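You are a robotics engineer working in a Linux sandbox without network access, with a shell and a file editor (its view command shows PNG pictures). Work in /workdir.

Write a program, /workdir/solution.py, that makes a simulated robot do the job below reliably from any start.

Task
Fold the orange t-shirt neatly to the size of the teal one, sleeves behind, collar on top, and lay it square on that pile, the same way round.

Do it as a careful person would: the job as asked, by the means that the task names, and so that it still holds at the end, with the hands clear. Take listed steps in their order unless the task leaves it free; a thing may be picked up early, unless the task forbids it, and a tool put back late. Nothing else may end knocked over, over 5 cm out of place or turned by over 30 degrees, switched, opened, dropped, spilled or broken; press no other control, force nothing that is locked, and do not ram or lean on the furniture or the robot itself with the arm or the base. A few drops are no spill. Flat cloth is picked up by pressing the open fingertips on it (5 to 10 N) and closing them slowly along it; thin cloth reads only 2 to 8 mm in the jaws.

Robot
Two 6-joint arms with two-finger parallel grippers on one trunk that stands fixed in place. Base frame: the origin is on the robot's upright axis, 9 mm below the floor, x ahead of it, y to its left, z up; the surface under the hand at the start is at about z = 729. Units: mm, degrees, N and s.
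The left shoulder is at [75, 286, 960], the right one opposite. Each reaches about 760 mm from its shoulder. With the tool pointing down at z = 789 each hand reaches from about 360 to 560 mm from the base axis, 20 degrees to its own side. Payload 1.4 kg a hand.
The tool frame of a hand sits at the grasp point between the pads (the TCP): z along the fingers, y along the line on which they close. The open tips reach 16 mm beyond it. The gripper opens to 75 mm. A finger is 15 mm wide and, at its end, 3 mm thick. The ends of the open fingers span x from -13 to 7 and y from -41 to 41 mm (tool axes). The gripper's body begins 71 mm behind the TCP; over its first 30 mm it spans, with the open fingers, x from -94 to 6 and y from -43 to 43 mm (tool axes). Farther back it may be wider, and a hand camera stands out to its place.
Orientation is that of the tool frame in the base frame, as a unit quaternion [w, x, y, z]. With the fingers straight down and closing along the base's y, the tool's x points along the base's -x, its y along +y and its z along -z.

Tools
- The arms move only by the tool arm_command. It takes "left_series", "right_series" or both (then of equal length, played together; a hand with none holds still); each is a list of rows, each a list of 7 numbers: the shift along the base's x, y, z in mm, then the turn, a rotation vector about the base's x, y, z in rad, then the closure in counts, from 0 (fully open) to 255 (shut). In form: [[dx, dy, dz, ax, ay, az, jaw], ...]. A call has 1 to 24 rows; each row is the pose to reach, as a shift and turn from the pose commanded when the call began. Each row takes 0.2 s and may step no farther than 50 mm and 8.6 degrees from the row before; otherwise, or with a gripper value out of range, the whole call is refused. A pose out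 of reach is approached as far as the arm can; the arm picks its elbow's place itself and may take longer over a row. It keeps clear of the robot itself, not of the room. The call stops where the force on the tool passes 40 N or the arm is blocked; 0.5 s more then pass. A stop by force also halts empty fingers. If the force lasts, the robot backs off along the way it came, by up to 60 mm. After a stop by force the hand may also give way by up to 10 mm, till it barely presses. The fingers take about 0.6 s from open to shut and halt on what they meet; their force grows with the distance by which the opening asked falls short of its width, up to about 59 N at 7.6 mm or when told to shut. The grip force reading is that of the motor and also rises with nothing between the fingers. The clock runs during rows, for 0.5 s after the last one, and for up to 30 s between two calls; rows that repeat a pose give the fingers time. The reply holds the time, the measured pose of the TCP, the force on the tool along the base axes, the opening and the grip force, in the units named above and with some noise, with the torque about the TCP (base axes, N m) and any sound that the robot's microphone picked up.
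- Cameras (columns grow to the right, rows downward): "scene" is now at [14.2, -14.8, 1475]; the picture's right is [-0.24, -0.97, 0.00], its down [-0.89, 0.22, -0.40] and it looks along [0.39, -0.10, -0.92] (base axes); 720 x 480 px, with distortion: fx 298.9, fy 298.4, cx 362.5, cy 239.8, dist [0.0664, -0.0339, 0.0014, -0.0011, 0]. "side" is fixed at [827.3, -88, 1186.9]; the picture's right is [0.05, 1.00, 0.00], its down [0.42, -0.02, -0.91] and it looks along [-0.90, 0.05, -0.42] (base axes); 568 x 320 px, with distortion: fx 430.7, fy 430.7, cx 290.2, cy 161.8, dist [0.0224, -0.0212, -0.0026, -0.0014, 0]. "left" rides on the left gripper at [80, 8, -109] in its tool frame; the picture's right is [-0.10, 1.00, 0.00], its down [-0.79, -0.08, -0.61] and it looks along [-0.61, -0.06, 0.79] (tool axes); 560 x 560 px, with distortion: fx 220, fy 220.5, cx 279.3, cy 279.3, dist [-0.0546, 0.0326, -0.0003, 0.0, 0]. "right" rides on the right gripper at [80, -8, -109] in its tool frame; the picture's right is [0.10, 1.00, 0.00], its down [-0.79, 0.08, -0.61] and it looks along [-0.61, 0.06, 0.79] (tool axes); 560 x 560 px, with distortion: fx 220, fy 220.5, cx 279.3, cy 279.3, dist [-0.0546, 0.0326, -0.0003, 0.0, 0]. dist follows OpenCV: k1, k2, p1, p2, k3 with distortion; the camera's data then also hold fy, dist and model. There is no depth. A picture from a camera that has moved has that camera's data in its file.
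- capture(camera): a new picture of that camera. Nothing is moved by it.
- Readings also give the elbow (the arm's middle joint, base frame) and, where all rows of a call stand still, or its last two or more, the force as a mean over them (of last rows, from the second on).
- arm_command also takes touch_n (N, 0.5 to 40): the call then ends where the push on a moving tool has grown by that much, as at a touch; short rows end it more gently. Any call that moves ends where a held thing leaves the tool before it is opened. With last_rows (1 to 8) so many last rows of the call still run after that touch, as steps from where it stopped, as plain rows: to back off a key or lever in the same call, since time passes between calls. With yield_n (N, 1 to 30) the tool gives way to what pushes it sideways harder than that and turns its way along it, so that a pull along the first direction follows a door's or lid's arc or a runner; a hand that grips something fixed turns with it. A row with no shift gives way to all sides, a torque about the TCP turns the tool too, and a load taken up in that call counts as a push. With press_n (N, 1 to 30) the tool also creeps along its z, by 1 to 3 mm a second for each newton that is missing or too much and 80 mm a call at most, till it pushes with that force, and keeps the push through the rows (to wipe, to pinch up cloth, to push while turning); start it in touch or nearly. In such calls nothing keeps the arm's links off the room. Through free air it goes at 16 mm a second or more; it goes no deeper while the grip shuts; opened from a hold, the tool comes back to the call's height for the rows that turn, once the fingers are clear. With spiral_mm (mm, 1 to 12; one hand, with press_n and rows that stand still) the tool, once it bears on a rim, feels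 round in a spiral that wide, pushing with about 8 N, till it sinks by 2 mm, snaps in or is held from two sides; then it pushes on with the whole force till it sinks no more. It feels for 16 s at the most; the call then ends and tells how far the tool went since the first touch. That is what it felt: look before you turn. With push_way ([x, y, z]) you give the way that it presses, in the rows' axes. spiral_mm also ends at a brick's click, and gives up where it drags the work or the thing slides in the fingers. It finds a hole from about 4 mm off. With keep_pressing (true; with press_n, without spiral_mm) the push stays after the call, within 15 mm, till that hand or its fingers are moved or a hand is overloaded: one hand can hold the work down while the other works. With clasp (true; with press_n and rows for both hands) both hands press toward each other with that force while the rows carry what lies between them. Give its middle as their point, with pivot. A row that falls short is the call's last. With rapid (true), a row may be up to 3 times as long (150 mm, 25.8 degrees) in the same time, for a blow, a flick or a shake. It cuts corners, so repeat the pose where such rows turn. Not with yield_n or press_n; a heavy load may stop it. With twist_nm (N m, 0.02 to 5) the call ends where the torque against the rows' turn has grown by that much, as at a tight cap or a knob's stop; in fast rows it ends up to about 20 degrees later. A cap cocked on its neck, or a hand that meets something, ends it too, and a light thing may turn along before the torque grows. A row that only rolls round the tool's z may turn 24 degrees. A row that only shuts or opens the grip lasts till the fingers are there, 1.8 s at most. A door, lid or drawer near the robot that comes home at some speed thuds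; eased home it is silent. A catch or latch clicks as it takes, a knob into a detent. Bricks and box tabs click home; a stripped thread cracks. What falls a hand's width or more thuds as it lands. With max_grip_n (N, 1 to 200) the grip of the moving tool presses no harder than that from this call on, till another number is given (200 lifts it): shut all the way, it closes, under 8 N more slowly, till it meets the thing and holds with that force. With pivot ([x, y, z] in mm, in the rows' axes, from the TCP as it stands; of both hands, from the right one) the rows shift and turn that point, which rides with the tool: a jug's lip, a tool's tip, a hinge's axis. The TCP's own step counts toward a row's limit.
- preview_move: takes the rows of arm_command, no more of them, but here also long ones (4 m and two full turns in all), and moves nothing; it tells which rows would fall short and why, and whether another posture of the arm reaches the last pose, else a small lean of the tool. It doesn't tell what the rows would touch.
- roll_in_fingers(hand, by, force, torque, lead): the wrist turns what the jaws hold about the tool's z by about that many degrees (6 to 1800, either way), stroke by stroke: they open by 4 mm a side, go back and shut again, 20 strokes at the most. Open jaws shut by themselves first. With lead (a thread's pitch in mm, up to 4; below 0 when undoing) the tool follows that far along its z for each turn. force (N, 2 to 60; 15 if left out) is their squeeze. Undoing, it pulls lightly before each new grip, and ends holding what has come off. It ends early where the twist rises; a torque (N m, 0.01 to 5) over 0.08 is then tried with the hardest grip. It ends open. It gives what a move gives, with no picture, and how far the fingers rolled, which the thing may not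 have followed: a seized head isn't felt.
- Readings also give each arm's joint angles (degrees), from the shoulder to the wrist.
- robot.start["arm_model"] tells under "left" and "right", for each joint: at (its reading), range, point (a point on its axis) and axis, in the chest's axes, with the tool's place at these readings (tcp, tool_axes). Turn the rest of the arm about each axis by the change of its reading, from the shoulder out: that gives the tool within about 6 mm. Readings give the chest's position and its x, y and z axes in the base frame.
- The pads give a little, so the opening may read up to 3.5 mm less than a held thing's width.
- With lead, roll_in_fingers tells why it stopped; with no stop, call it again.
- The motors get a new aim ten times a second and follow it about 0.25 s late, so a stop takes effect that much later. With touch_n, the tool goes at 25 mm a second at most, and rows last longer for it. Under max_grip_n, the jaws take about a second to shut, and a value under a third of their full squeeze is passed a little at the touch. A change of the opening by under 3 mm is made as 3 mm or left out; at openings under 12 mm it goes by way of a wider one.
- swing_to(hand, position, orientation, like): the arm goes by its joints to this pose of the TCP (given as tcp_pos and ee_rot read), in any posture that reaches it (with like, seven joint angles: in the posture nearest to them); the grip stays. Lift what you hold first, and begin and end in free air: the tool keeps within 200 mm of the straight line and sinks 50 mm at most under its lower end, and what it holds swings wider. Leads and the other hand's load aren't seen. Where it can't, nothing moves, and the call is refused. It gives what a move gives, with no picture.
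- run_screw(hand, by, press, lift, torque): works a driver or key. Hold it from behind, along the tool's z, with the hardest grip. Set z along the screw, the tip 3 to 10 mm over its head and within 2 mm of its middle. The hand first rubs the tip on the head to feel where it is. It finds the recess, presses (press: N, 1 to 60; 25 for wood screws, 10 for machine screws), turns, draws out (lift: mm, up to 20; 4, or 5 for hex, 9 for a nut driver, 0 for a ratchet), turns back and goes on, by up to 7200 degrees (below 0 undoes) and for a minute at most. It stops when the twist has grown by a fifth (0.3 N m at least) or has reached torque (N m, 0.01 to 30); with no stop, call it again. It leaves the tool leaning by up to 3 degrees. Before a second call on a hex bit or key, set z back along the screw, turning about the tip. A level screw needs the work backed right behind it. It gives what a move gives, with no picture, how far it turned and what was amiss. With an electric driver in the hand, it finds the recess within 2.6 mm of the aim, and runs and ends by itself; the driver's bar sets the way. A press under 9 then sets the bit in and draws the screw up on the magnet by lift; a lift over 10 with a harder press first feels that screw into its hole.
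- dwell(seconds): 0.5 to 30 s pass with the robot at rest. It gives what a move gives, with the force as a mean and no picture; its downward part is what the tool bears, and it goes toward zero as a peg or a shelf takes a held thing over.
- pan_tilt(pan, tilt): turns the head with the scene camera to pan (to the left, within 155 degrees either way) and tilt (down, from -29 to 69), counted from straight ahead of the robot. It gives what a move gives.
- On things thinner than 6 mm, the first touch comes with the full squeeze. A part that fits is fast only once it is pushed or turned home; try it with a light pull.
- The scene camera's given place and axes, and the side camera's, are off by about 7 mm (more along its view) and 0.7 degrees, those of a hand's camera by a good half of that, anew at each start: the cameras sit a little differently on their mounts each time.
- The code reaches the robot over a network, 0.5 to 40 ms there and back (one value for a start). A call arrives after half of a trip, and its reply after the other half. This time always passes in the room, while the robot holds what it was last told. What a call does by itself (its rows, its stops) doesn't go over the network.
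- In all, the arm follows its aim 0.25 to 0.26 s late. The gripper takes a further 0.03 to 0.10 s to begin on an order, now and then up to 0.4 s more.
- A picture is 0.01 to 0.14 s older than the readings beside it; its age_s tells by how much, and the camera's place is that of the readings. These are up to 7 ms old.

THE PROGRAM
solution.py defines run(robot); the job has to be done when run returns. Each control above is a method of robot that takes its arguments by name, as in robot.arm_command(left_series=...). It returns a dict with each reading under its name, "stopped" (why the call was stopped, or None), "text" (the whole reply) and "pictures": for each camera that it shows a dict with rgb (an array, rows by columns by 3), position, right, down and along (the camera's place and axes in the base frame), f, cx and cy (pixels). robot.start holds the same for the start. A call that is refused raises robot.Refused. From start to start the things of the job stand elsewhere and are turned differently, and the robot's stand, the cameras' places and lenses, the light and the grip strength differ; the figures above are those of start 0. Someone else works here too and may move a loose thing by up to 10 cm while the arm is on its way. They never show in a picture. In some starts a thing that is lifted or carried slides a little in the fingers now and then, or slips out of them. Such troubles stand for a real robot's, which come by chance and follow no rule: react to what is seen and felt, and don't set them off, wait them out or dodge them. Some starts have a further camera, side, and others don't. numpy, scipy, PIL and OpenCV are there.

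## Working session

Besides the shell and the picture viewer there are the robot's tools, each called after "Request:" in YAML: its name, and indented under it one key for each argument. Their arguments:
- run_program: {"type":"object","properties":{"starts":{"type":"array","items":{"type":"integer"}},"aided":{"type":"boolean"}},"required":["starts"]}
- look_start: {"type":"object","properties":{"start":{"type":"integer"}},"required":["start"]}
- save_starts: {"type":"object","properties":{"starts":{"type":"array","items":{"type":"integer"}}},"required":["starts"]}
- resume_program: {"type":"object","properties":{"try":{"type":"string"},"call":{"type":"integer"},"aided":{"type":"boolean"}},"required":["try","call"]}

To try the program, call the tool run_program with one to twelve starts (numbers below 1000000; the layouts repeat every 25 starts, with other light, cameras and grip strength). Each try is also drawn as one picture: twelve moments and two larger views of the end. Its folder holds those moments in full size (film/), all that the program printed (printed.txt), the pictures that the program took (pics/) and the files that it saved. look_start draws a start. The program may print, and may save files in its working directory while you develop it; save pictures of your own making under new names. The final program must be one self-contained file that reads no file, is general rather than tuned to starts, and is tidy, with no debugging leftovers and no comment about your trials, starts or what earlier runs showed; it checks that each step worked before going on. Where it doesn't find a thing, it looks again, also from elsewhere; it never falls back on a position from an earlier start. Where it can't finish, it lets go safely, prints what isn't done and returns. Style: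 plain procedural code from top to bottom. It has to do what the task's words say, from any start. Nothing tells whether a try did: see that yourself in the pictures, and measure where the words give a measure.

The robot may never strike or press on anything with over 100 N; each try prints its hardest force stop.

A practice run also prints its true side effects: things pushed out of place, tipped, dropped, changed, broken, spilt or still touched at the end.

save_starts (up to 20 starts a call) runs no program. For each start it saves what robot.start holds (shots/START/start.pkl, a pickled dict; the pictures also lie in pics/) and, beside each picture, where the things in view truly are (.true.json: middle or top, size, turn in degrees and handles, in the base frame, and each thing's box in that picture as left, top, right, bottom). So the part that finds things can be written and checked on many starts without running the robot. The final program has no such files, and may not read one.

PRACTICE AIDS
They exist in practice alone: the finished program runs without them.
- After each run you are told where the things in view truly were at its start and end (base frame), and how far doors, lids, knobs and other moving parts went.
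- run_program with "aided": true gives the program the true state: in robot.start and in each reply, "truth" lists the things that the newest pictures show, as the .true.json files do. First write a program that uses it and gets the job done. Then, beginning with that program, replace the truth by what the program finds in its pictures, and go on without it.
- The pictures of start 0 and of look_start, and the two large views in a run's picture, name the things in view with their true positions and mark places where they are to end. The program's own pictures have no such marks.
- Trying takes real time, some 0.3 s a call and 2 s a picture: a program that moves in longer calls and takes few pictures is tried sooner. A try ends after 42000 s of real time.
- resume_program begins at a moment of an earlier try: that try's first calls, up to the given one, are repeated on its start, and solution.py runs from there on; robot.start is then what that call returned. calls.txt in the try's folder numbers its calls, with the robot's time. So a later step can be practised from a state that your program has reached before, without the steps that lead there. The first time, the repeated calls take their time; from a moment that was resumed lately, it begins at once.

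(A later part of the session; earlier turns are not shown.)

```bash
cd /workdir/dev; cat c_hands.py d_steps.py
```

```text
# ---------------------------------------------------------------- handling cloth
# A route is a list of points (u, v, height over the table) for a fingertip, in the frame of a pose.

def every(*values):
    """All combinations of the values, one to a row."""
    return np.stack(np.meshgrid(*values), -1).reshape(-1, len(values)).astype(float)


WRIST_ANGLES = every(np.arange(-49, 106, 7), np.arange(-36, 37, 12), np.arange(-110, 111, 10))
WRIST_TURNS = tool_rot(0, WRIST_ANGLES[:, 0], WRIST_ANGLES[:, 1]) @ turned(UP, WRIST_ANGLES[:, 2])
GRIP_YAWS, GRIP_LEANS = every(np.arange(-180, 180, 5), np.arange(-35, 46, 5)).T
GRIP_ROTS = tool_rot(GRIP_YAWS, GRIP_LEANS)
CLEARANCE = 22.0  # between the arms
OUT_OF_REACH = 260.0  # grips that cost more are not tried
LAY_POSES = every(np.arange(180, 761, 20), np.arange(-420, 421, 20), np.arange(-180, 180, 5))


def above(job, place, height):
    return at(place, job["table_z"] + height)


def height_of(job, hand):
    return tip_of(job["aim"][hand])[2] - job["table_z"]


def strain(job, hand, tip, rots):
    """A penalty for orientations that bring a joint near its end or the hand near shelf, table or pile."""
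    pos = tip - rots @ TIP
    balls, radii = ball_places(pos, rots), HAND_BALLS[:, 3]
    shelf = np.linalg.norm(over(abs(balls - SHELF_MIDDLE), SHELF_HALF), axis=-1) - SHELF_GUARD
    ground = job["table_z"] + PILE_HEIGHT * (outside_box(balls[..., :2], job["pile"], PILE_SIZE) < radii)
    height = (balls[..., 2] - radii - ground)[..., 2:]
    return 40 * over(4, joint_room(hand, pos, rots)) + 20 * over(-shelf.min(-1)) + 20 * over(4, height.min(-1))


def orientations(job, hand, tip, wished, other, care=10):
    """The orientations that a hand can take at a place, and their costs beside the other hand's stance."""
    options = np.concatenate([turned(UP, heading(tip - BASE[hand])) @ WRIST_TURNS, wished[None]])
    cost = strain(job, hand, tip, options) + angle_between(options, wished)[:, 0]
    room = room_between(arm_balls(hand, tip - options @ TIP, options), arm_balls(OTHER[hand], *other[:2]))
    return options, cost + care * (over(-room) + 0.3 * over(CLEARANCE, room))


def reachable_path(job, hand, wishes, other_path, care):
    """Stances that follow the wished fingertip places exactly and their orientations as well as the arm can."""
    rots, cost, layers = job["aim"][hand][1][None], np.zeros(1), []
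    rolls = np.unwrap([wrap(heading(wished[:, 1]) - 90 - heading(tip - BASE[hand])) for tip, wished, _ in wishes],
                      period=360)
    for (tip, wished, _), excess, other in zip(wishes, rolls - np.clip(rolls, -135, 135), other_path):
        options, own = orientations(job, hand, tip, turned(UP, -excess) @ wished, other, care)
        near = np.argsort(own + 20 * over(angle_between(options, rots[cost.argmin()])[:, 0], 45))[:350]
        step = angle_between(options[near], rots)
        total = cost + 0.08 * step ** 2 + 5 * over(step, 20) + 1000 * over(step, 45)
        rots, cost = options[near], total.min(1) + own[near]
        layers.append((rots, total.argmin(1)))
    choice, path = cost.argmin(), []
    for (tip, _, gap), (rots, before) in zip(wishes[::-1], layers[::-1]):
        path.insert(0, stance_at(tip, rots[choice], gap))
        choice = before[choice]
    return path


def carry(job, waypoints, steps):
    """Takes the fingertips through waypoints (place, wished orientation), each leg at its step per row."""
    wishes = {hand: [(tip_of(job["aim"][hand]), *job["aim"][hand][1:])] for hand in waypoints}
    for leg, step in enumerate(steps):
        goals = {hand: (*points[leg], job["aim"][hand][2]) for hand, points in waypoints.items()}
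        count = max(rows_needed(wishes[hand][-1], goals[hand], step, 12) for hand in goals)
        for hand in goals:
            wishes[hand] += line(wishes[hand][-1], goals[hand], count)
    paths = {hand: [stance_at(*wish) for wish in path[1:]] for hand, path in wishes.items()}
    for hand, care in list(zip(2 * list(wishes), (1, 10, 10)))[2 - len(wishes):]:
        other_path = paths.get(OTHER[hand], itertools.repeat(job["aim"][OTHER[hand]]))
        paths[hand] = reachable_path(job, hand, wishes[hand][1:], other_path, care)
    return play(job, paths)


def shut_hands(job):
    return [hand for hand in HANDS if job["aim"][hand][2] == 0]


def holds(job, hand, thickness=0.6):
    return job["aim"][hand][2] == 0 and job["reply"][hand + "_grip_width"] > thickness


def follow(job, pose, routes, rots, steps):
    """Carries the cloth along routes. False if a hand lost it or was stopped."""
    waypoints = {hand: [(above(job, place, max(point[2], ground_at(job, place) + 12)), rots[hand])
                        for place, point in zip(placed(route, pose), route)] for hand, route in routes.items()}
    return carry(job, waypoints, steps) and all(holds(job, hand) for hand in routes)


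def reach_of(hand, places):
    return np.linalg.norm(places - BASE[hand][:2], axis=-1)


def give_of(hand, place):
    """How the soft arm gives at this place, outward and up, under a push of about 7 N."""
    reach, outward = reach_of(hand, place), unit(place - BASE[hand][:2])
    return at(np.interp(reach, [300, 480, 600, 660], [3, 8, 23, 29]) * outward, 19 * (reach / 450) ** 2)


def sag_of(hand, place):
    """How much lower than usual the soft arm hangs at this place."""
    return 0.06 * over(reach_of(hand, place), 450)


def pressing_cost(job, hand, place):
    """For each of GRIP_ROTS, a penalty for coming down at this place and pressing there."""
    tip = above(job, place, ground_at(job, place))
    pressed = tip - give_of(hand, place) - GRIP_ROTS @ TIP
    return (strain(job, hand, tip, GRIP_ROTS) + strain(job, hand, tip + 50 * UP, GRIP_ROTS) + 0.02 * GRIP_LEANS ** 2
            + 4 * over(-25, GRIP_LEANS) + 40 * over(1, joint_room(hand, pressed, GRIP_ROTS)))


def choose_grips(job, spots, weight):
    """For each hand's (place, heading to close along): the cost and the grips (place, orientation)."""
    options = {hand: (np.zeros(1), None, arm_balls(hand, *job["aim"][hand][:2])[None]) for hand in HANDS}
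    for hand, (place, axis) in spots.items():
        tip = above(job, place, ground_at(job, place))
        cost = (pressing_cost(job, hand, place) + weight * abs(wrap(2 * (GRIP_YAWS + 90 - axis))) / 2
                + 0.1 * abs(wrap(GRIP_YAWS + SIDE[hand] * 50)))
        best = np.argsort(cost)[:250]
        options[hand] = cost[best], GRIP_ROTS[best], arm_balls(hand, tip - GRIP_ROTS[best] @ TIP, GRIP_ROTS[best])
    left, right = options.values()
    total = left[0][:, None] + right[0] + 10 * over(CLEARANCE, room_between(left[2][:, None], right[2]))
    if len(spots) == 2:
        total += 4 * over(spots["right"][0][1] - spots["left"][0][1], 70)
    picks = dict(zip(HANDS, np.unravel_index(total.argmin(), total.shape)))
    return total.min(), {hand: (spots[hand][0], options[hand][1][picks[hand]]) for hand in spots}


def grips_for(job, spots, weight):
    """Gives one or two spots to the hands that suit them best, in the spots' order. None if out of reach."""
    cost, grips = cheapest(choose_grips(job, dict(zip(hands, spots)), weight)
                           for hands in itertools.permutations(HANDS, len(spots)))
    return grips if cost < OUT_OF_REACH else None


def crossing_cost(left, right, room=190):
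    """A penalty for places of the two hands at which one comes near or across the other's arm."""
    cost = 0
    for hand, own, other in (("left", left, right), ("right", right, left)):
        arm = unit(own - BASE[hand][:2])
        apart = other - own
        aside = SIDE[hand] * (arm[..., 1] * apart[..., 0] - arm[..., 0] * apart[..., 1])
        cost = cost + 3 * over(room, np.where((arm * apart).sum(-1) > 0, np.linalg.norm(apart, axis=-1), aside))
    return cost


def reach_cost(hand, places, height=None):
    """A penalty for places where a hand can hardly hold cloth at this height, or (no height) pinch it."""
    far = 590 if height is None else np.interp(height, [0, 100, 240, 430, 560], [670, 720, 745, 725, 660])
    distance = reach_of(hand, places)
    near = 275 if height is None else np.interp(height, [100, 400], [245, 210])
    return (0.3 * over(distance, far - 60) + 2 * over(distance, far) + 6 * over(distance, far + 30)
            + 3 * over(near, places[..., 0]) + 2 * over(near, distance))


def free_room(job, places):
    """How far places are from the table's edge and from the pile."""
    return np.minimum(-outside_box(places, job["table"], TABLE_SIZE), outside_box(places, job["pile"], PILE_SIZE))


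def ground_cost(job, footprint, poses=LAY_POSES):
    """For each pose, a penalty for points (u, v) of the cloth that come near the pile or the table's edge."""
    cost = 0
    for point in footprint:
        places = placed(point, poses)
        overhang = outside_box(places, job["table"], TABLE_SIZE)
        cost = (cost + over(40, outside_box(places, job["pile"], PILE_SIZE)) ** 2
                + 0.3 * over(30 + overhang) ** 2 + over(overhang) ** 2)
    return np.sqrt(cost)


def route_cost(routes, room=180):
    """For each of LAY_POSES, a penalty for routes that the hands can hardly follow; no height means a pinch."""
    cost = 0
    for points in zip(*routes.values()):
        places = {hand: placed(point, LAY_POSES) for hand, point in zip(routes, points)}
        cost = cost + sum(reach_cost(hand, places[hand], *point[2:]) for hand, point in zip(routes, points))
        if len(places) == 2:
            cost += crossing_cost(places["left"], places["right"], room)
    return cost


def side_by_side(hands, span, profile):
    """Routes of two hands, the first on the left, along a profile of (v, height)."""
    return {hand: [(side * span / 2, *point) for point in profile] for hand, side in zip(hands, (1, -1))}


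def cheapest(choices):
    return min(choices, key=lambda choice: choice[0])


def ground_at(job, place):
    return PILE_HEIGHT if outside_box(place, job["pile"], PILE_SIZE) < 10 else 0.0


def firm_ground(job, place):
    """Whether a hand can press here, clear of the edges of the table and the pile."""
    return (outside_box(place, job["table"], TABLE_SIZE) < -15
            and not -20 < outside_box(place, job["pile"], PILE_SIZE) < 24)


def hover(job, grips, gap):
    """Brings the hands over their grips, opened by gap. False if the robot stopped on the way."""
    goals = {hand: stance_at(above(job, place, 135), rot, gap) for hand, (place, rot) in grips.items()}
    for hand, (place, rot) in grips.items():
        tip, other = tip_of(goals[hand]), goals.get(OTHER[hand], job["aim"][OTHER[hand]])
        options, cost = orientations(job, hand, tip, rot, other)
        goals[hand] = stance_at(tip, options[cost.argmin()], gap)
    return travel(job, goals)


def bite(job):
    """How far inside an edge to pinch: farther after each miss."""
    return 13.0 + 2 * min(job["misses"], 3)


def press_gently(job, grips):
    """Eases a hand that presses hard, and presses anew after a stop by force. False if the robot stopped."""
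    paths = {}
    for hand, (place, _) in grips.items():
        pos, rot, gap = job["aim"][hand]
        excess = job["reply"][hand + "_wrist_force"][2] - 14
        if job["reply"]["stopped"]:
            paths[hand] = [(pos - 0.7 * give_of(hand, place), rot, gap)]
        elif excess > 3:
            paths[hand] = [(pos + 0.5 * excess * UP, rot, gap)]
    return not paths or play(job, paths)


def pinch(job, grips, gap=46):
    """Presses the open fingertips on the cloth and shuts them. True if every hand holds it.

    After a miss the fingers open wider, press harder and rock to one side or the other.
    """
    gap, force = gap + 4 * min(job["misses"], 3), 1 + 0.15 * min(job["misses"], 3)
    rock = turned([1, 0, 0], (0, 6, -6)[job["misses"] % 3])
    if not hover(job, grips, gap):
        park(job)
        return False
    waypoints, pressed = {}, {}
    for hand, (place, rot) in grips.items():
        ground = above(job, place, ground_at(job, place))
        waypoints[hand] = [(ground + height * UP, rot) for height in (50, 24)]
        pressed[hand] = [stance_at(ground + height * UP - push * force * give_of(hand, place), rot @ rock, gap)
                         for height, push in ((16, 0), (9, 0), (3, 0), (3, 0.5), (3, 1))]
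    if carry(job, waypoints, [45, 26]):
        play(job, pressed)
        if press_gently(job, grips) and set_gap(job, grips, 0) and all(holds(job, hand, 1.2) for hand in grips):
            job["misses"] = 0
            return True
    job["misses"] += 1
    let_go(job, grips)
    return False


def let_go(job, hands, gap=40):
    """Opens the hands, draws them up out of the cloth and parks both arms."""
    set_gap(job, hands, gap)
    waypoints = {}
    for hand in hands:
        tip, rot = tip_of(job["aim"][hand]), job["aim"][hand][1]
        clear = tip + 60 * unit(UP - rot[:, 2])
        waypoints[hand] = [(clear, rot), (np.maximum(clear, [290, -np.inf, job["table_z"] + 170]), rot)]
    carry(job, waypoints, [25, 60])
    park(job)


# ---------------------------------------------------------------- getting to know the place

def search(job, find):
    """Looks for something, turning the head if it doesn't show straight ahead. Gives it and the picture."""
    for pan, tilt in [(0, 60), (-35, 60), (35, 60), (0, 45), (-70, 55), (70, 55)]:
        if job["head"] != (pan, tilt):
            job["reply"] = job["robot"].pan_tilt(pan=pan, tilt=tilt)
            job["head"] = (pan, tilt)
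        picture = look(job)
        found = find(job, picture)
        if found is not None:
            break
    return found, picture


def see_pile(job):
    pile, picture = search(job, find_pile)
    if pile is None:
        raise LookupError("the pile of folded shirts was not found")
    return pile, picture


def see_shirt(job, height=6.0):
    """The outline of the shirt, taken to lie this high, and the picture. Also notes where the pile is now."""
    outline, picture = search(job, lambda job, picture: find_shirt(job, picture, height))
    if outline is None:
        raise LookupError("the orange t-shirt was not found")
    if not shut_hands(job) and depth_in(outline, job["pile"][:2]) < -40:
        pile = find_pile(job, picture)
        if pile is not None:
            if np.linalg.norm(pile - job["pile"]) > 10:
                job["plans"] = None
            job["pile"] = pile
    return outline, picture


def feel_table(job, outline):
    """Finds the table's height by lowering a hand on a bare spot until it is held up."""
    spots = every(np.arange(320, 561, 20), np.arange(-500, 501, 20))
    room = np.minimum(free_room(job, spots), [-depth_in(outline, spot) for spot in spots])
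    costs = np.array([abs(reach_of(hand, spots) - 440) + 5 * over(100, room) for hand in HANDS])
    which, k = np.unravel_index(costs.argmin(), costs.shape)
    hand, spot = HANDS[which], spots[k]
    rot = tool_rot(heading(spot - BASE[hand][:2]), 15)
    travel(job, {hand: stance_at(above(job, spot, 140), rot, 30)})
    play(job, {hand: [stance_at(above(job, spot, height), rot, 30) for height in (100, 65, 45, 36, 28, 20, 12)]})
    for start in range(4, -60, -16):
        play(job, {hand: [stance_at(above(job, spot, height), rot, 30) for height in (start, start - 8)]})
        reached = tip_of(measured(job, hand))[2]
        if job["reply"]["stopped"] or reached > tip_of(job["aim"][hand])[2] + 12:
            job["table_z"] = reached - 5
            let_go(job, [hand])
            return
    let_go(job, [hand])
    raise LookupError("the table's top was not felt")


def calibrate_camera(job, outline):
    """Finds how the scene camera sits on its mount by showing it the fingertips over the table."""
    sightings = []
    for x, y, yaw in [(400, 580, 35), (340, 350, 10), (570, 290, 0), (490, 110, 0), (310, 130, 0)]:
        places = {hand: np.array([x, SIDE[hand] * y]) for hand in HANDS}
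        rots = {hand: tool_rot(SIDE[hand] * yaw, np.interp(x, [400, 570], [0, 15])) for hand in HANDS}
        high = {hand: stance_at(above(job, places[hand], 145), rots[hand], 75) for hand in HANDS}
        travel(job, high)
        picture = look(job)
        sightings += [find_fingertip(picture, *measured(job, hand), -SIDE[hand]) for hand in HANDS]
        low = {hand: stance_at(above(job, places[hand], 70), rots[hand], 75)
               for hand in HANDS if depth_in(outline, places[hand]) < -70}
        if low:
            play(job, {hand: line(high[hand], low[hand], 3) for hand in low})
            picture = look(job)
            sightings += [find_fingertip(picture, *measured(job, hand), -SIDE[hand]) for hand in low]
            travel(job, high)
    park(job)
    tips, pixels, scores = map(np.array, zip(*sightings))
    weights = np.clip(scores - 0.5, 0, 1)[:, None]

    def misses(fix):
        return np.r_[(weights * (project(corrected(picture, fix), tips) - pixels)).ravel(),
                     fix / [6, 6, 10, 0.6, 0.6, 0.6]]

    job["camera_fix"] = least_squares(misses, np.zeros(6), loss="soft_l1").x


def survey(job):
    """Finds the pile, the table and its height."""
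    for calibrated in (False, True):
        job["pile"], picture = see_pile(job)
        job["table"], job["home"] = find_table(job, picture), job["pile"]
        if not calibrated:
            outline, _ = see_shirt(job)
            feel_table(job, outline)
            calibrate_camera(job, outline)


# ---------------------------------------------------------------- spreading the shirt out

def turned_grips(grips, hands, pose):
    """The grips' orientations, set upright, once they are side by side in the pose's frame, the first on the left."""
    first, second = (grips[hand][0] for hand in hands)
    turn = pose[2] + 90 - heading(first - second)
    return {hand: tool_rot(heading(rot[:, 1]) - 90 + turn) for hand, (_, rot) in grips.items()}


def lift_taut(job, grips, height):
    """Lifts two grips over the table and draws them apart until the cloth is taut. Gives their span, or None."""
    left, right = (grips[hand][0] for hand in HANDS)
    span = np.linalg.norm(left - right) - 15
    poses = every(np.arange(400, 561, 20), np.arange(-120, 121, 20), np.arange(-20, 21, 5))
    edge = sum(over(60 + outside_box(placed([u, 0], poses), job["table"], TABLE_SIZE)) for u in (-220, 0, 220))
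    pose = poses[np.argmin(edge + np.linalg.norm((poses - [460, 0, 0]) * [1, 1, 4], axis=-1) ** 2 / 150)]
    raised = {hand: [(above(job, place, rise), rot) for rise in (60, 160)] for hand, (place, rot) in grips.items()}
    rots = turned_grips(grips, HANDS, pose)
    for hand in HANDS:
        raised[hand].append((above(job, placed([SIDE[hand] * span / 2, 0], pose), height), rots[hand]))
    holding = carry(job, raised, [35, 55, 70])
    while holding and span < 600:
        reached = np.linalg.norm(tip_of(measured(job, "left")) - tip_of(measured(job, "right")))
        if span - reached > 22:
            return reached - 0.35 * (span - reached)
        span += 40
        rots = {hand: job["aim"][hand][1] for hand in HANDS}
        holding = follow(job, pose, {hand: [(SIDE[hand] * span / 2, 0, height)] for hand in HANDS}, rots, [40])
    return None


def trail_out(job, hand):
    """Lifts the shirt by one hand and, keeping hold, lays it drawn out so that the other hand can reach its end."""
    route = [(0, 330, 560), (0, 400, 500), (0, 40, 70), (0, 0, 40)]
    cost = (route_cost({hand: route}) + 2 * ground_cost(job, every([-50, 50], [0, 150, 300, 450]))
            + route_cost({hand: 2 * route[-1:], OTHER[hand]: [(0, 320), (0, 450)]}))
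    pose = LAY_POSES[cost.argmin()]
    tip, rot = tip_of(job["aim"][hand]), tool_rot(heading(pose[:2] - BASE[hand][:2]), 15)
    rise = (*local(tip[:2], pose), max(200, height_of(job, hand)))
    job["down"] = pose[2]
    if not follow(job, pose, {hand: [rise] + route}, {hand: rot}, [50, 70, 30, 55, 25]):
        let_go(job, [hand])


def set_down(job):
    """After a slip or a stop: lays down what is still held and parks the arms."""
    holding = [hand for hand in HANDS if holds(job, hand)][:1]
    idle = [hand for hand in HANDS if hand not in holding]
    if not holding:
        let_go(job, shut_hands(job) or HANDS)
        return
    let_go(job, idle)
    trail_out(job, holding[0])


def hanging_outline(job, span):
    """The outline of the hanging shirt: x down from the hands, y toward the left one."""
    left, right = (tip_of(measured(job, hand)) for hand in HANDS)
    middle, (drop, across) = (left + right) / 2, np.moveaxis(GRID, -1, 0)
    view = resample(look(job), middle[:2] + across[..., None] * unit(left - right)[:2], middle[2] - drop)
    mask = is_orange(view) & (drop > 0) & (drop < 430) & (abs(across) < span / 2 + 50)
    outline = largest_outline(ndimage.binary_opening(mask, iterations=8), 15000)
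    return every([0, 330], [-150, 150])[[0, 1, 3, 2]] if outline is None else outline


def corner_grips(job, outline):
    """Grips on two far-apart corners, by preference on such as hung low before; or None."""
    spots = [(corner + (bite(job) + 6) * inward, heading(inward)) for corner, inward in find_corners(outline)]
    spots = [spot for spot in spots if firm_ground(job, spot[0])]
    down = np.zeros(2) if job["down"] is None else way(job["down"])

    def length(pair):
        return np.linalg.norm(pair[0][0] - pair[1][0])

    pairs = list(itertools.combinations(spots, 2))
    pairs = [pair for pair in pairs if length(pair) > np.clip(0.75 * max(map(length, pairs)), 150, 250)]
    pairs.sort(key=lambda pair: length(pair) + max(place @ down for place, _ in pair), reverse=True)
    return next(filter(None, (grips_for(job, pair, 0.3) for pair in pairs)), None)


def lower_grips(job, outline, kept):
    """Grips on what hung lowest before the shirt was laid down, or None; and whether they may be on the hem."""
    if job["down"] is None or job["misses"] > 3:
        return None, False
    corners = lower_corners(outline, job["down"])
    if len(corners) + len(kept) != 2:
        return None, False
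    if kept:
        near = outline[np.linalg.norm(outline - corners, axis=-1) < 45]
        inwards, orders = heading(near.mean(0) - corners - 3 * way(job["down"])), [[OTHER[hand] for hand in kept]]
    else:
        inwards, orders = heading(corners[0] - corners[-1]) - np.array([135, 45]), itertools.permutations(HANDS)
    spots = list(zip(corners + (bite(job) + 8) * way(inwards), inwards))
    cost, grips = cheapest(choose_grips(job, dict(zip(hands, spots)), 0.3) for hands in orders)
    if cost > OUT_OF_REACH or not all(firm_ground(job, place) for place, _ in spots):
        return None, False
    return grips, not kept and max(bulge(outline, corners)) < 30


def due_to_let_go(job):
    """The hands that have kept their hold through the last two lays."""
    return [hand for hand in HANDS if job["keepers"][-2:] == [hand, hand]]


def plan_open_lay(job, span, outline):
    """The pose and the routes by which the hanging shirt is laid flat with its lower corners within reach."""
    drop, choices = outline[:, 0].max(), []
    profile = [(drop + 45, drop + 70), (drop + 35, drop + 25), (60, 55), (30, 18), (0, 12)]
    footprint = np.r_[outline[::len(outline) // 20 + 1], every([60, 180], [-70, 70]), [(0, span / 2), (0, -span / 2)]]
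    for hands in itertools.permutations(HANDS):
        to_frame = np.array([[0, 1], [SIDE[hands[0]], 0]])
        routes = side_by_side(hands, span, profile)
        corners = 1.05 * farthest(outline, [-40, 40]) @ to_frame
        cost = (route_cost(routes) + 8 * ground_cost(job, footprint @ to_frame)
                + 2 * route_cost({hands[int(u < 0)]: [(u, v)] for u, v in corners})
                + sum(3 * over(80, free_room(job, placed(corner, LAY_POSES))) for corner in corners))
        for hand in due_to_let_go(job):
            lowest = corners[corners[:, 1].argmax()]
            cost += 2 * route_cost({hand: [lowest], OTHER[hand]: routes[OTHER[hand]][-1:]}, 120)
        choices.append((cost.min(), LAY_POSES[cost.argmin()], routes))
    return cheapest(choices)[1:]


def lay_open(job, grips, span):
    """Lays the hanging shirt flat. If only one corner hung low, the hand that is farther from it keeps its hold."""
    pose, routes = plan_open_lay(job, span, hanging_outline(job, span))
    if not follow(job, pose, routes, turned_grips(grips, routes, pose), [60, 20, 50, 30, 20]):
        set_down(job)
        return
    corners, keeper = lower_corners(see_shirt(job)[0], pose[2]), None
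    if len(corners) == 1:
        keeper = max(HANDS, key=lambda hand: np.linalg.norm(placed(routes[hand][-1], pose) - corners[0]))
        if keeper in due_to_let_go(job):
            keeper = OTHER[keeper]
    print("PLAN open", pose, corners.ravel(), keeper)
    job["keepers"].append(keeper)
    job["down"] = pose[2]
    let_go(job, [hand for hand in HANDS if hand != keeper])


def draw_nearer(job, outline):
    """Takes the outermost bit of the shirt that one hand can reach and trails it out between the arms."""
    middle = outline.mean(0)
    edges = sorted(outline[::8], key=lambda place: -np.linalg.norm(place - middle))
    for deeper, edge in itertools.product((6, 40), edges):
        inward = unit(middle - edge)
        place = edge + (bite(job) + deeper) * inward
        grips = firm_ground(job, place) and grips_for(job, [(place, heading(inward))], 0.3)
        if grips:
            if pinch(job, grips):
                trail_out(job, *grips)
            return


def take_by_hem(job):
    """Lifts the shirt by its hem and gives the grips and their span; or spreads it out further and gives None."""
    outline, _ = see_shirt(job)
    print("STEP")
    kept = {hand: (tip_of(job["aim"][hand])[:2], job["aim"][hand][1]) for hand in shut_hands(job)}
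    grips, by_hem = lower_grips(job, outline, kept)
    if kept and not grips:
        let_go(job, kept)
        return None
    grips = grips or corner_grips(job, outline)
    if not grips or (len(job["keepers"]) > 4 and not by_hem and not kept):
        job["keepers"] = []
        draw_nearer(job, outline)
    elif pinch(job, grips):
        grips.update(kept)
        job["down"] = None
        span = lift_taut(job, grips, 500 if by_hem else 480)
        if span is None:
            set_down(job)
        elif by_hem and 230 < span < 330:
            job["keepers"] = []
            return grips, min(span, 292)
        else:
            lay_open(job, grips, span)
    return None
```

```bash
cd /workdir/dev; cat e_fold.py
```

```text
# ---------------------------------------------------------------- folding the sides
# The shirt hangs by the corners of its hem and its top is laid down. One hand, the keeper, holds on to its corner;
# the other takes the shoulder on that side. Laid face down by these two, that side falls over the back.
# A lay with the hands in the same order as before turns the shirt over; so it is laid until that brings the back up.
# In both lays the first of the hands is on the pose's left; side is 1 if that one is the keeper, else -1.

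COLLAR_LAY = [(130, 490), (55, 420), (-50, 380), (-150, 330), (-240, 272), (-310, 220)]
SIDE_LAY = [(420, 405), (70, 50), (35, 18), (0, 12)]
SIDE_SPAN = 372.0  # from the hem's corner to the grip on the shoulder
SHOULDER_GRIP = 94.0  # from the middle line
KEEPER_REST = np.array([185.0, -300.0, 130.0])
FRONT, UNCLEAR, BACK = 1, 0, -1  # which face of the shirt is up


def arc(start, end, rise):
    """A route over which an edge is turned from one point (u, v) to another."""
    turns = np.linspace(0, np.pi, 7)[1:]
    return np.c_[start + np.outer(1 - np.cos(turns), np.subtract(end, start)) / 2,
                 14 + rise * over(np.sin(turns)) ** 1.6]


def turn_over(job, grips, pose, routes, onward):
    """Carries an edge over and lets go of it while moving onward, which uncurls it. False if it was lost before."""
    rots = {hand: rot for hand, (_, rot) in grips.items()}
    done = follow(job, pose, routes, rots, [28] * len(routes["left"]))
    if done:
        set_gap(job, HANDS, 24)
        away = {hand: route[-1] + onward + np.outer([0, 40], UP) for hand, route in routes.items()}
        follow(job, pose, away, rots, [15, 25])
    let_go(job, HANDS, 24)
    return done


def plan_lays(job):
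    """For each order of the hands and each keeper: cost and best pose of the collar's lay, and of the side's."""
    if job["plans"]:
        return job["plans"]
    collar_lays, side_lays = {}, {}
    top = np.r_[every([-170, -60, 60, 170], [0, -120]), every([-120, 0, 120], [70, -200])]
    body = np.r_[every([-225, -120, -15, 90, 190], [5, 100, 190, 280]), [(-165, 350), (-90, 320)]]
    askew_to_camera = over(abs((LAY_POSES[:, :2] * way(LAY_POSES[:, 2] + 90)).sum(-1)), 40)
    top_cost = 4 * ground_cost(job, top) + 1.5 * askew_to_camera
    for side in (1, -1):
        body_cost = 6 * ground_cost(job, body * [side, 1]) + 2 * over(
            50, outside_box(placed((-side * 150, 410), LAY_POSES), job["pile"], PILE_SIZE))
        for hands in itertools.permutations(HANDS):
            keeper, other = hands[::side]
            cost = (top_cost + 0.7 * route_cost(side_by_side(hands, SHIRT_WIDTH, COLLAR_LAY))
                    + 2 * route_cost({keeper: [KEEPER_REST * [side, 1, 1]], other: [(side * SHOULDER_GRIP, -50)]}))
            collar_lays[hands, keeper] = cost.min(), LAY_POSES[cost.argmin()]
            cost = (body_cost + route_cost(side_by_side(hands, SIDE_SPAN, SIDE_LAY[::3]))
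                    + 2 * route_cost({keeper: [(side * 160, 270)], other: [(-side * 155, 330)]}))
            side_lays[hands, keeper] = cost.min(), LAY_POSES[cost.argmin()]
    job["plans"] = collar_lays, side_lays
    return job["plans"]


def choose_side_lay(job, hands, keeper, face):
    """After this lay of the collar: the cost, the hands' order and the pose of the side's lay, and the face then up.

    The cloth lies smoothest after a second lay, with fresh grips, away from the robot.
    """
    choices = []
    for order, next_face, penalty in ((hands, -face, 130), (hands[::-1], face, 80)):
        cost, pose = plan_lays(job)[1][order, keeper]
        choices.append((cost + penalty * (next_face == BACK) + 60 * (order == HANDS), order, pose, next_face))
    return cheapest(choices)


def choose_collar_lay(job, wished):
    """The cost, the hands' order (as wished, if that goes well), the keeper and the pose of the collar's lay."""
    choices = []
    for (hands, keeper), (cost, pose) in plan_lays(job)[0].items():
        side_cost = choose_side_lay(job, hands, keeper, FRONT)[0]
        choices.append((cost + 2 * over(cost, 250) + side_cost + 150 * (hands != wished), hands, keeper, pose))
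    return cheapest(choices)


def lay_collar(job, grips, span):
    """Lays the shirt's top down. Gives the hands' order, the keeper, the pose and the face that is up; or None."""
    wished = tuple(grips)
    for attempt in range(2):
        _, hands, keeper, pose = choose_collar_lay(job, wished)
        upright = turned_grips(grips, hands, pose)
        splayed = {hand: turned(at(way(pose[2]), 0), tilt) @ upright[hand] for hand, tilt in zip(hands, (-25, 25))}
        if not (follow(job, pose, side_by_side(hands, span, COLLAR_LAY[:1]), upright, [45])
                and follow(job, pose, side_by_side(hands, span, COLLAR_LAY[1:]), splayed, [35, 40, 40, 40, 35])):
            set_down(job)
            return None
        outline, picture = see_shirt(job)
        neck, width, misfit = find_neck(outline, pose)
        mark = collar_mark(picture, neck, job["table_z"] + 6)
        print("PLAN collar %.0f w%.0f m%.2f" % (misfit, width, mark), np.r_[placed([0, -100], neck), neck[2]], local(neck[:2], pose), pose, keeper)
        if misfit < 60 and 72 < width < 116 and not 0.4 < mark < 0.5:
            return hands, keeper, pose, FRONT if mark > 0.45 else BACK
        if attempt > 0 and misfit < 105:
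            return hands, keeper, pose, UNCLEAR
        carry(job, {hand: [(above(job, tip_of(job["aim"][hand]), 490), upright[hand])] for hand in HANDS}, [55])
        wished = hands[::-1] if mark < 0.4 else hands
    lay_open(job, grips, span)
    return None


def shoulder_spot(job, outline, neck, side):
    """The place on the shoulder where its side is to fold, and the heading to close along."""
    u = side * SHOULDER_GRIP
    return placed([u, np.clip(edge_along(outline, neck, u, True), -55, -10) - bite(job) - 4], neck), neck[2] + 90


def take_shoulder(job, hand, side, pose):
    """Pinches the shoulder of the top that was laid at this pose. Gives the grip, or None."""
    for _ in range(4):
        outline, _ = see_shirt(job)
        neck, width, cost = find_neck(outline, pose)
        print("PLAN neck %.0f w%.0f" % (cost, width), np.r_[placed([0, -100], neck), neck[2]], local(neck[:2], pose))
        cost, grips = choose_grips(job, {hand: shoulder_spot(job, outline, neck, side)}, 2.0)
        if cost < OUT_OF_REACH and pinch(job, grips, 42):
            return grips[hand]
    return None


def lay_side(job, grips, hands, side, pose):
    """Lifts the shirt by hem corner and shoulder, lays it flat and turns that corner in. False if a hand lost it."""
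    apart = over(SIDE_SPAN - 20, np.linalg.norm(grips["left"][0] - grips["right"][0])) / 2
    raised = {hand: [(above(job, place + [0, SIDE[hand] * min(apart, out)], max(height, height_of(job, hand))), rot)
                     for out, height in ((0, 60), (30, 190), (50, 330))] for hand, (place, rot) in grips.items()}
    rots, corner = turned_grips(grips, hands, pose), np.array([side * SIDE_SPAN / 2, 0])
    done = (carry(job, raised, [35, 55, 55])
            and follow(job, pose, side_by_side(hands, SIDE_SPAN, SIDE_LAY[:1]), rots, [45])
            and follow(job, pose, side_by_side(hands, SIDE_SPAN, SIDE_LAY[1:]), rots, [65, 30, 20])
            and follow(job, pose, {hands[::side][0]: arc(corner, corner + [-side * 2, 98], 48)}, rots, [25] * 6))
    if done:
        let_go(job, HANDS, 34)
    else:
        set_down(job)
    return done


def measure_half_folded(outline, side, pose):
    """After the side's lay: the neck's pose, or None; and how far from the middle line the fold runs."""
    expected = np.r_[placed([-side * 230, 90], pose), pose[2] - side * 95]
    neck, _, misfit = find_neck(outline, expected, NECK_MARKS[side * NECK_MARKS[:, 0] > -70])
    corner = outline[np.argmax(local(outline, neck) @ [side, -1])]
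    neck[2] = heading(neck[:2] - corner + side * SHIRT_WIDTH / 2 * way(neck[2] + 90))
    fold = -(side * sides_at(outline, neck, [-70, -130, -190, -370])).min(1)
    print("PLAN S1 %.0f" % misfit, np.r_[placed([side * 60, -210], neck), neck[2]], fold, local(corner, neck))
    return (neck if misfit < 90 and local(corner, neck)[1] < 45 - SHIRT_LENGTH else None), fold


def take_open_side(job, hands, side, pose):
    """Pinches the hem's corner and the shoulder on the side that lies open. Gives the grips, or None."""
    keeper, other = hands[::side]
    for _ in range(3):
        outline, _ = see_shirt(job)
        neck, _ = measure_half_folded(outline, side, pose)
        if neck is None:
            break
        inward = neck[2] - side * 45
        corner = farthest(outline, inward + 180) + (bite(job) + 8) * way(inward)
        cost, grips = choose_grips(job, {keeper: (corner, inward), other: shoulder_spot(job, outline, neck, side)}, 1.0)
        if cost < OUT_OF_REACH and pinch(job, grips, 42):
            return grips
    return None


def fold_first_side(job, grips, hands, keeper, pose, face):
    """Lays the shirt face down with one side over its back. Gives the hands' order, the side and the pose; or None."""
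    side = 1 if hands[0] == keeper else -1
    rest, rots = KEEPER_REST * [side, 1, 1], turned_grips(grips, hands, pose)
    let_go(job, [OTHER[keeper]])
    shoulder = follow(job, pose, {keeper: [rest]}, rots, [40]) and take_shoulder(job, OTHER[keeper], side, pose)
    if not shoulder:
        set_down(job)
        return None
    grips = {keeper: (placed(rest, pose), rots[keeper]), OTHER[keeper]: shoulder}
    _, order, pose, face = choose_side_lay(job, hands, keeper, face)
    hands, side, flap_on_top = order, 1 if order[0] == keeper else -1, order == hands
    for lays in range(1, 6):
        if not grips or not lay_side(job, grips, hands, side, pose):
            break
        outline, picture = see_shirt(job)
        neck, fold = measure_half_folded(outline, side, pose)
        if neck is not None:
            print("PLAN face", face, collar_mark(picture, neck, job["table_z"] + 6))
            if collar_mark(picture, neck, job["table_z"] + 6) > (0.6 if face == BACK else 0.45):
                face = FRONT
            elif face == BACK and flap_on_top and (79 if lays < 3 else 74) < fold[:3].mean() < 106:
                return hands, side, pose
        face, flap_on_top = BACK if face == FRONT else FRONT, True
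        grips = lays < 5 and take_open_side(job, hands, side, pose)
        job["down"] = None if grips else pose[2]
    return None


def fold_second_side(job, hands, side, pose):
    """Turns the other sleeve and side over the back. Gives the heading of the collar, or None."""
    keeper, other = hands[::side]
    for _ in range(3):
        outline, _ = see_shirt(job)
        neck, first_fold = measure_half_folded(outline, side, pose)
        if neck is None:
            break
        points = local(outline, neck) * [side, 1]
        tip, corner = (points[np.argmax(points @ outward)] for outward in ([1, 0.45], [1, -1]))
        starts = {other: tip - bite(job) * np.array([1.4, 0.8]), keeper: corner - bite(job) * np.array([1.4, -1.0])}
        folds = {other: np.clip(198 - first_fold[:3].mean(), 96, 118), keeper: np.clip(189 - first_fold[3], 94, 114)}
        cost, grips = choose_grips(job, {hand: (placed(start * [side, 1], neck), neck[2] + 90)
                                         for hand, start in starts.items()}, 0.3)
        if cost < OUT_OF_REACH and pinch(job, grips, 42):
            routes = {hand: arc((u, v), (2 * folds[hand] - u, v), 0.85 * (u - folds[hand])) * [side, 1, 1]
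                      for hand, (u, v) in starts.items()}
            return neck[2] if turn_over(job, grips, neck, routes, [-side * 45, 0, 8]) else None
    return None


# ---------------------------------------------------------------- folding in half

HALF_SPAN = 120.0
HALF_LINE = -234.0  # the grips on the shoulders are mirrored in this line
HALF_FOLD = [(0.04, 52), (0.16, 112), (0.34, 147), (0.56, 140), (0.79, 91), (0.95, 43), (1, 30)]  # share, height
STRIP_MARKS = [(0, -85), (0, -335)]  # where the strip is pressed to slide it
STRIP_MIDDLE, FOLDED_MIDDLE = (0, -210), (0, -345)


def measure_strip(outline, collar):
    """The pose of the strip's collar end, in line with the middles of both its ends; None if it is no neat strip."""
    lengthwise = heading(np.linalg.eigh(np.cov(outline.T))[1][:, 1])
    pose = np.r_[outline.mean(0), collar + wrap(2 * (lengthwise - collar)) / 2]
    levels = np.array([-395.0, -370, -345, -110, -85, -60])
    for _ in range(3):
        pose[:2] = placed([0, local(outline, pose)[:, 1].max()], pose)
        slope, offset = np.polyfit(levels, sides_at(outline, pose, levels).mean(1), 1)
        pose = np.r_[placed([offset, 0], pose), pose[2] + np.degrees(np.arctan(slope))]
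    width, length = np.ptp(local(outline, pose), axis=0)
    print("PLAN strip %.0f %.0f" % (width, length), np.r_[placed([0, -210], pose), pose[2]], np.ptp(sides_at(outline, pose, np.arange(-60, -401, -40)), axis=1))
    waist = np.ptp(sides_at(outline, pose, [-140, -200, -260]), axis=1).mean()
    return pose if waist > 158 and width < 210 and abs(length - SHIRT_LENGTH) < 35 else None


def between(start, goal, share, pivot=(0.0, 0.0)):
    """The pose part of the way to the goal, if the point pivot of the frame goes straight."""
    angle = start[..., 2] + share * wrap(goal[..., 2] - start[..., 2])
    middle = (1 - share) * placed(pivot, start) + share * placed(pivot, goal)
    origin = placed(np.negative(pivot), np.concatenate([middle, angle[..., None]], -1))
    return np.concatenate([origin, angle[..., None]], -1)


def pressing_rots(job, hand, mark, poses):
    """The cost and the orientations in which a hand stays on a point of the cloth as this passes through poses."""
    places = placed(mark, poses)
    turns = np.round((poses[:, 2] - poses[0, 2]) / 5).astype(int)
    order = np.array([np.roll(np.arange(len(GRIP_ROTS)).reshape(-1, 72), -turn, 1) for turn in turns])
    costs = np.array([pressing_cost(job, hand, place)[picks] for place, picks in zip(places, order)])
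    total = costs.min(1).mean(0) + 0.1 * abs(wrap(2 * (GRIP_YAWS[:72] - poses[0, 2])))
    yaw = total.argmin()
    return total[yaw], [GRIP_ROTS[picks[cost[:, yaw].argmin(), yaw]] for picks, cost in zip(order, costs)]


def slide(job, marks, poses, height=8, push=0.3):
    """Presses open fingertips on points of a folded shirt and slides it, as it lies, through the poses."""
    waypoints = {}
    for hand, mark in marks.items():
        places, rots = placed(mark, poses), pressing_rots(job, hand, mark, poses)[1]
        ground = ground_at(job, places[0])
        waypoints[hand] = ([(above(job, places[0], ground + height + 32), rots[0])]
                           + [(above(job, place, ground + height) - push * give_of(hand, place), rot)
                              for place, rot in zip(places, rots)]
                           + [(above(job, places[-1], ground + rise), rots[-1]) for rise in (6, 40, 130)])
    grips = {hand: (points[0][0][:2], points[0][1]) for hand, points in waypoints.items()}
    if hover(job, grips, 75) and carry(job, waypoints, [40, 10] + [15] * (len(poses) - 1) + [1 + 3 * push, 18, 50]):
        park(job)
    else:
        let_go(job, marks, 75)


def plan_half_fold(job, strip):
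    """The best pose of the strip for carrying its collar away from the robot, and where the hands press to slide it."""
    marks = dict(zip(HANDS, sorted(STRIP_MARKS, key=lambda mark: -heading(placed(mark, strip)))))
    footprint = every([-95, 0, 95], np.linspace(0, -440, 5))
    berth, _, side = plan_draw(job)
    cost = (route_cost(side_by_side(HANDS[::-1], HALF_SPAN, [(-38, 0), (-425, 30), (-470, 30)]), 116)
            + 0.5 * route_cost({hand: [(*mark, 0)] for hand, mark in marks.items()}, 140)
            + 0.5 * abs(wrap(LAY_POSES[:, 2] - 180)) + 10 * over(abs(wrap(LAY_POSES[:, 2] - strip[2])), 125)
            + 0.15 * np.linalg.norm(placed(FOLDED_MIDDLE, LAY_POSES) - placed(BESIDE_PILE * [side, 1], berth), axis=-1)
            + sum(8 * over(15, free_room(job, placed((u, 0), LAY_POSES))) for u in (-70, 70)))
    for share, weight in ((0.25, 2), (0.5, 2), (0.75, 2), (1, 6)):
        cost += weight * ground_cost(job, footprint, between(strip, LAY_POSES, share, STRIP_MIDDLE))
    return LAY_POSES[cost.argmin()], marks


def fold_in_half(job, collar):
    """Slides the strip to where both hands have room and folds it in half. Gives the collar's new heading, or None."""
    for attempt in range(6):
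        outline, _ = see_shirt(job, 12)
        strip = measure_strip(outline, collar)
        if strip is None:
            break
        starts = {hand: (u, np.clip(edge_along(outline, strip, u, True), -25, -10) - bite(job) - 3)
                  for hand, u in zip(HANDS, (-HALF_SPAN / 2, HALF_SPAN / 2))}
        cost, grips = choose_grips(job, {hand: (placed(start, strip), strip[2]) for hand, start in starts.items()}, 1.0)
        outer_finger_lower = turned(at(way(strip[2] + 90), 0), 5)
        if attempt == 0 or cost > OUT_OF_REACH:
            goal, marks = plan_half_fold(job, strip)
            poses = np.array([between(strip, goal, share, STRIP_MIDDLE) for share in np.linspace(0, 1, 8)])
            slide(job, marks, poses)
            collar = poses[4, 2]
        elif pinch(job, {hand: (place, outer_finger_lower @ rot) for hand, (place, rot) in grips.items()}, 44):
            routes = {hand: np.array([(u, v + 2 * share * (HALF_LINE - v), height) for share, height in HALF_FOLD])
                      for hand, (u, v) in starts.items()}
            return strip[2] + 180 if turn_over(job, grips, strip, routes, [0, -48, -6]) else None
    return None
```

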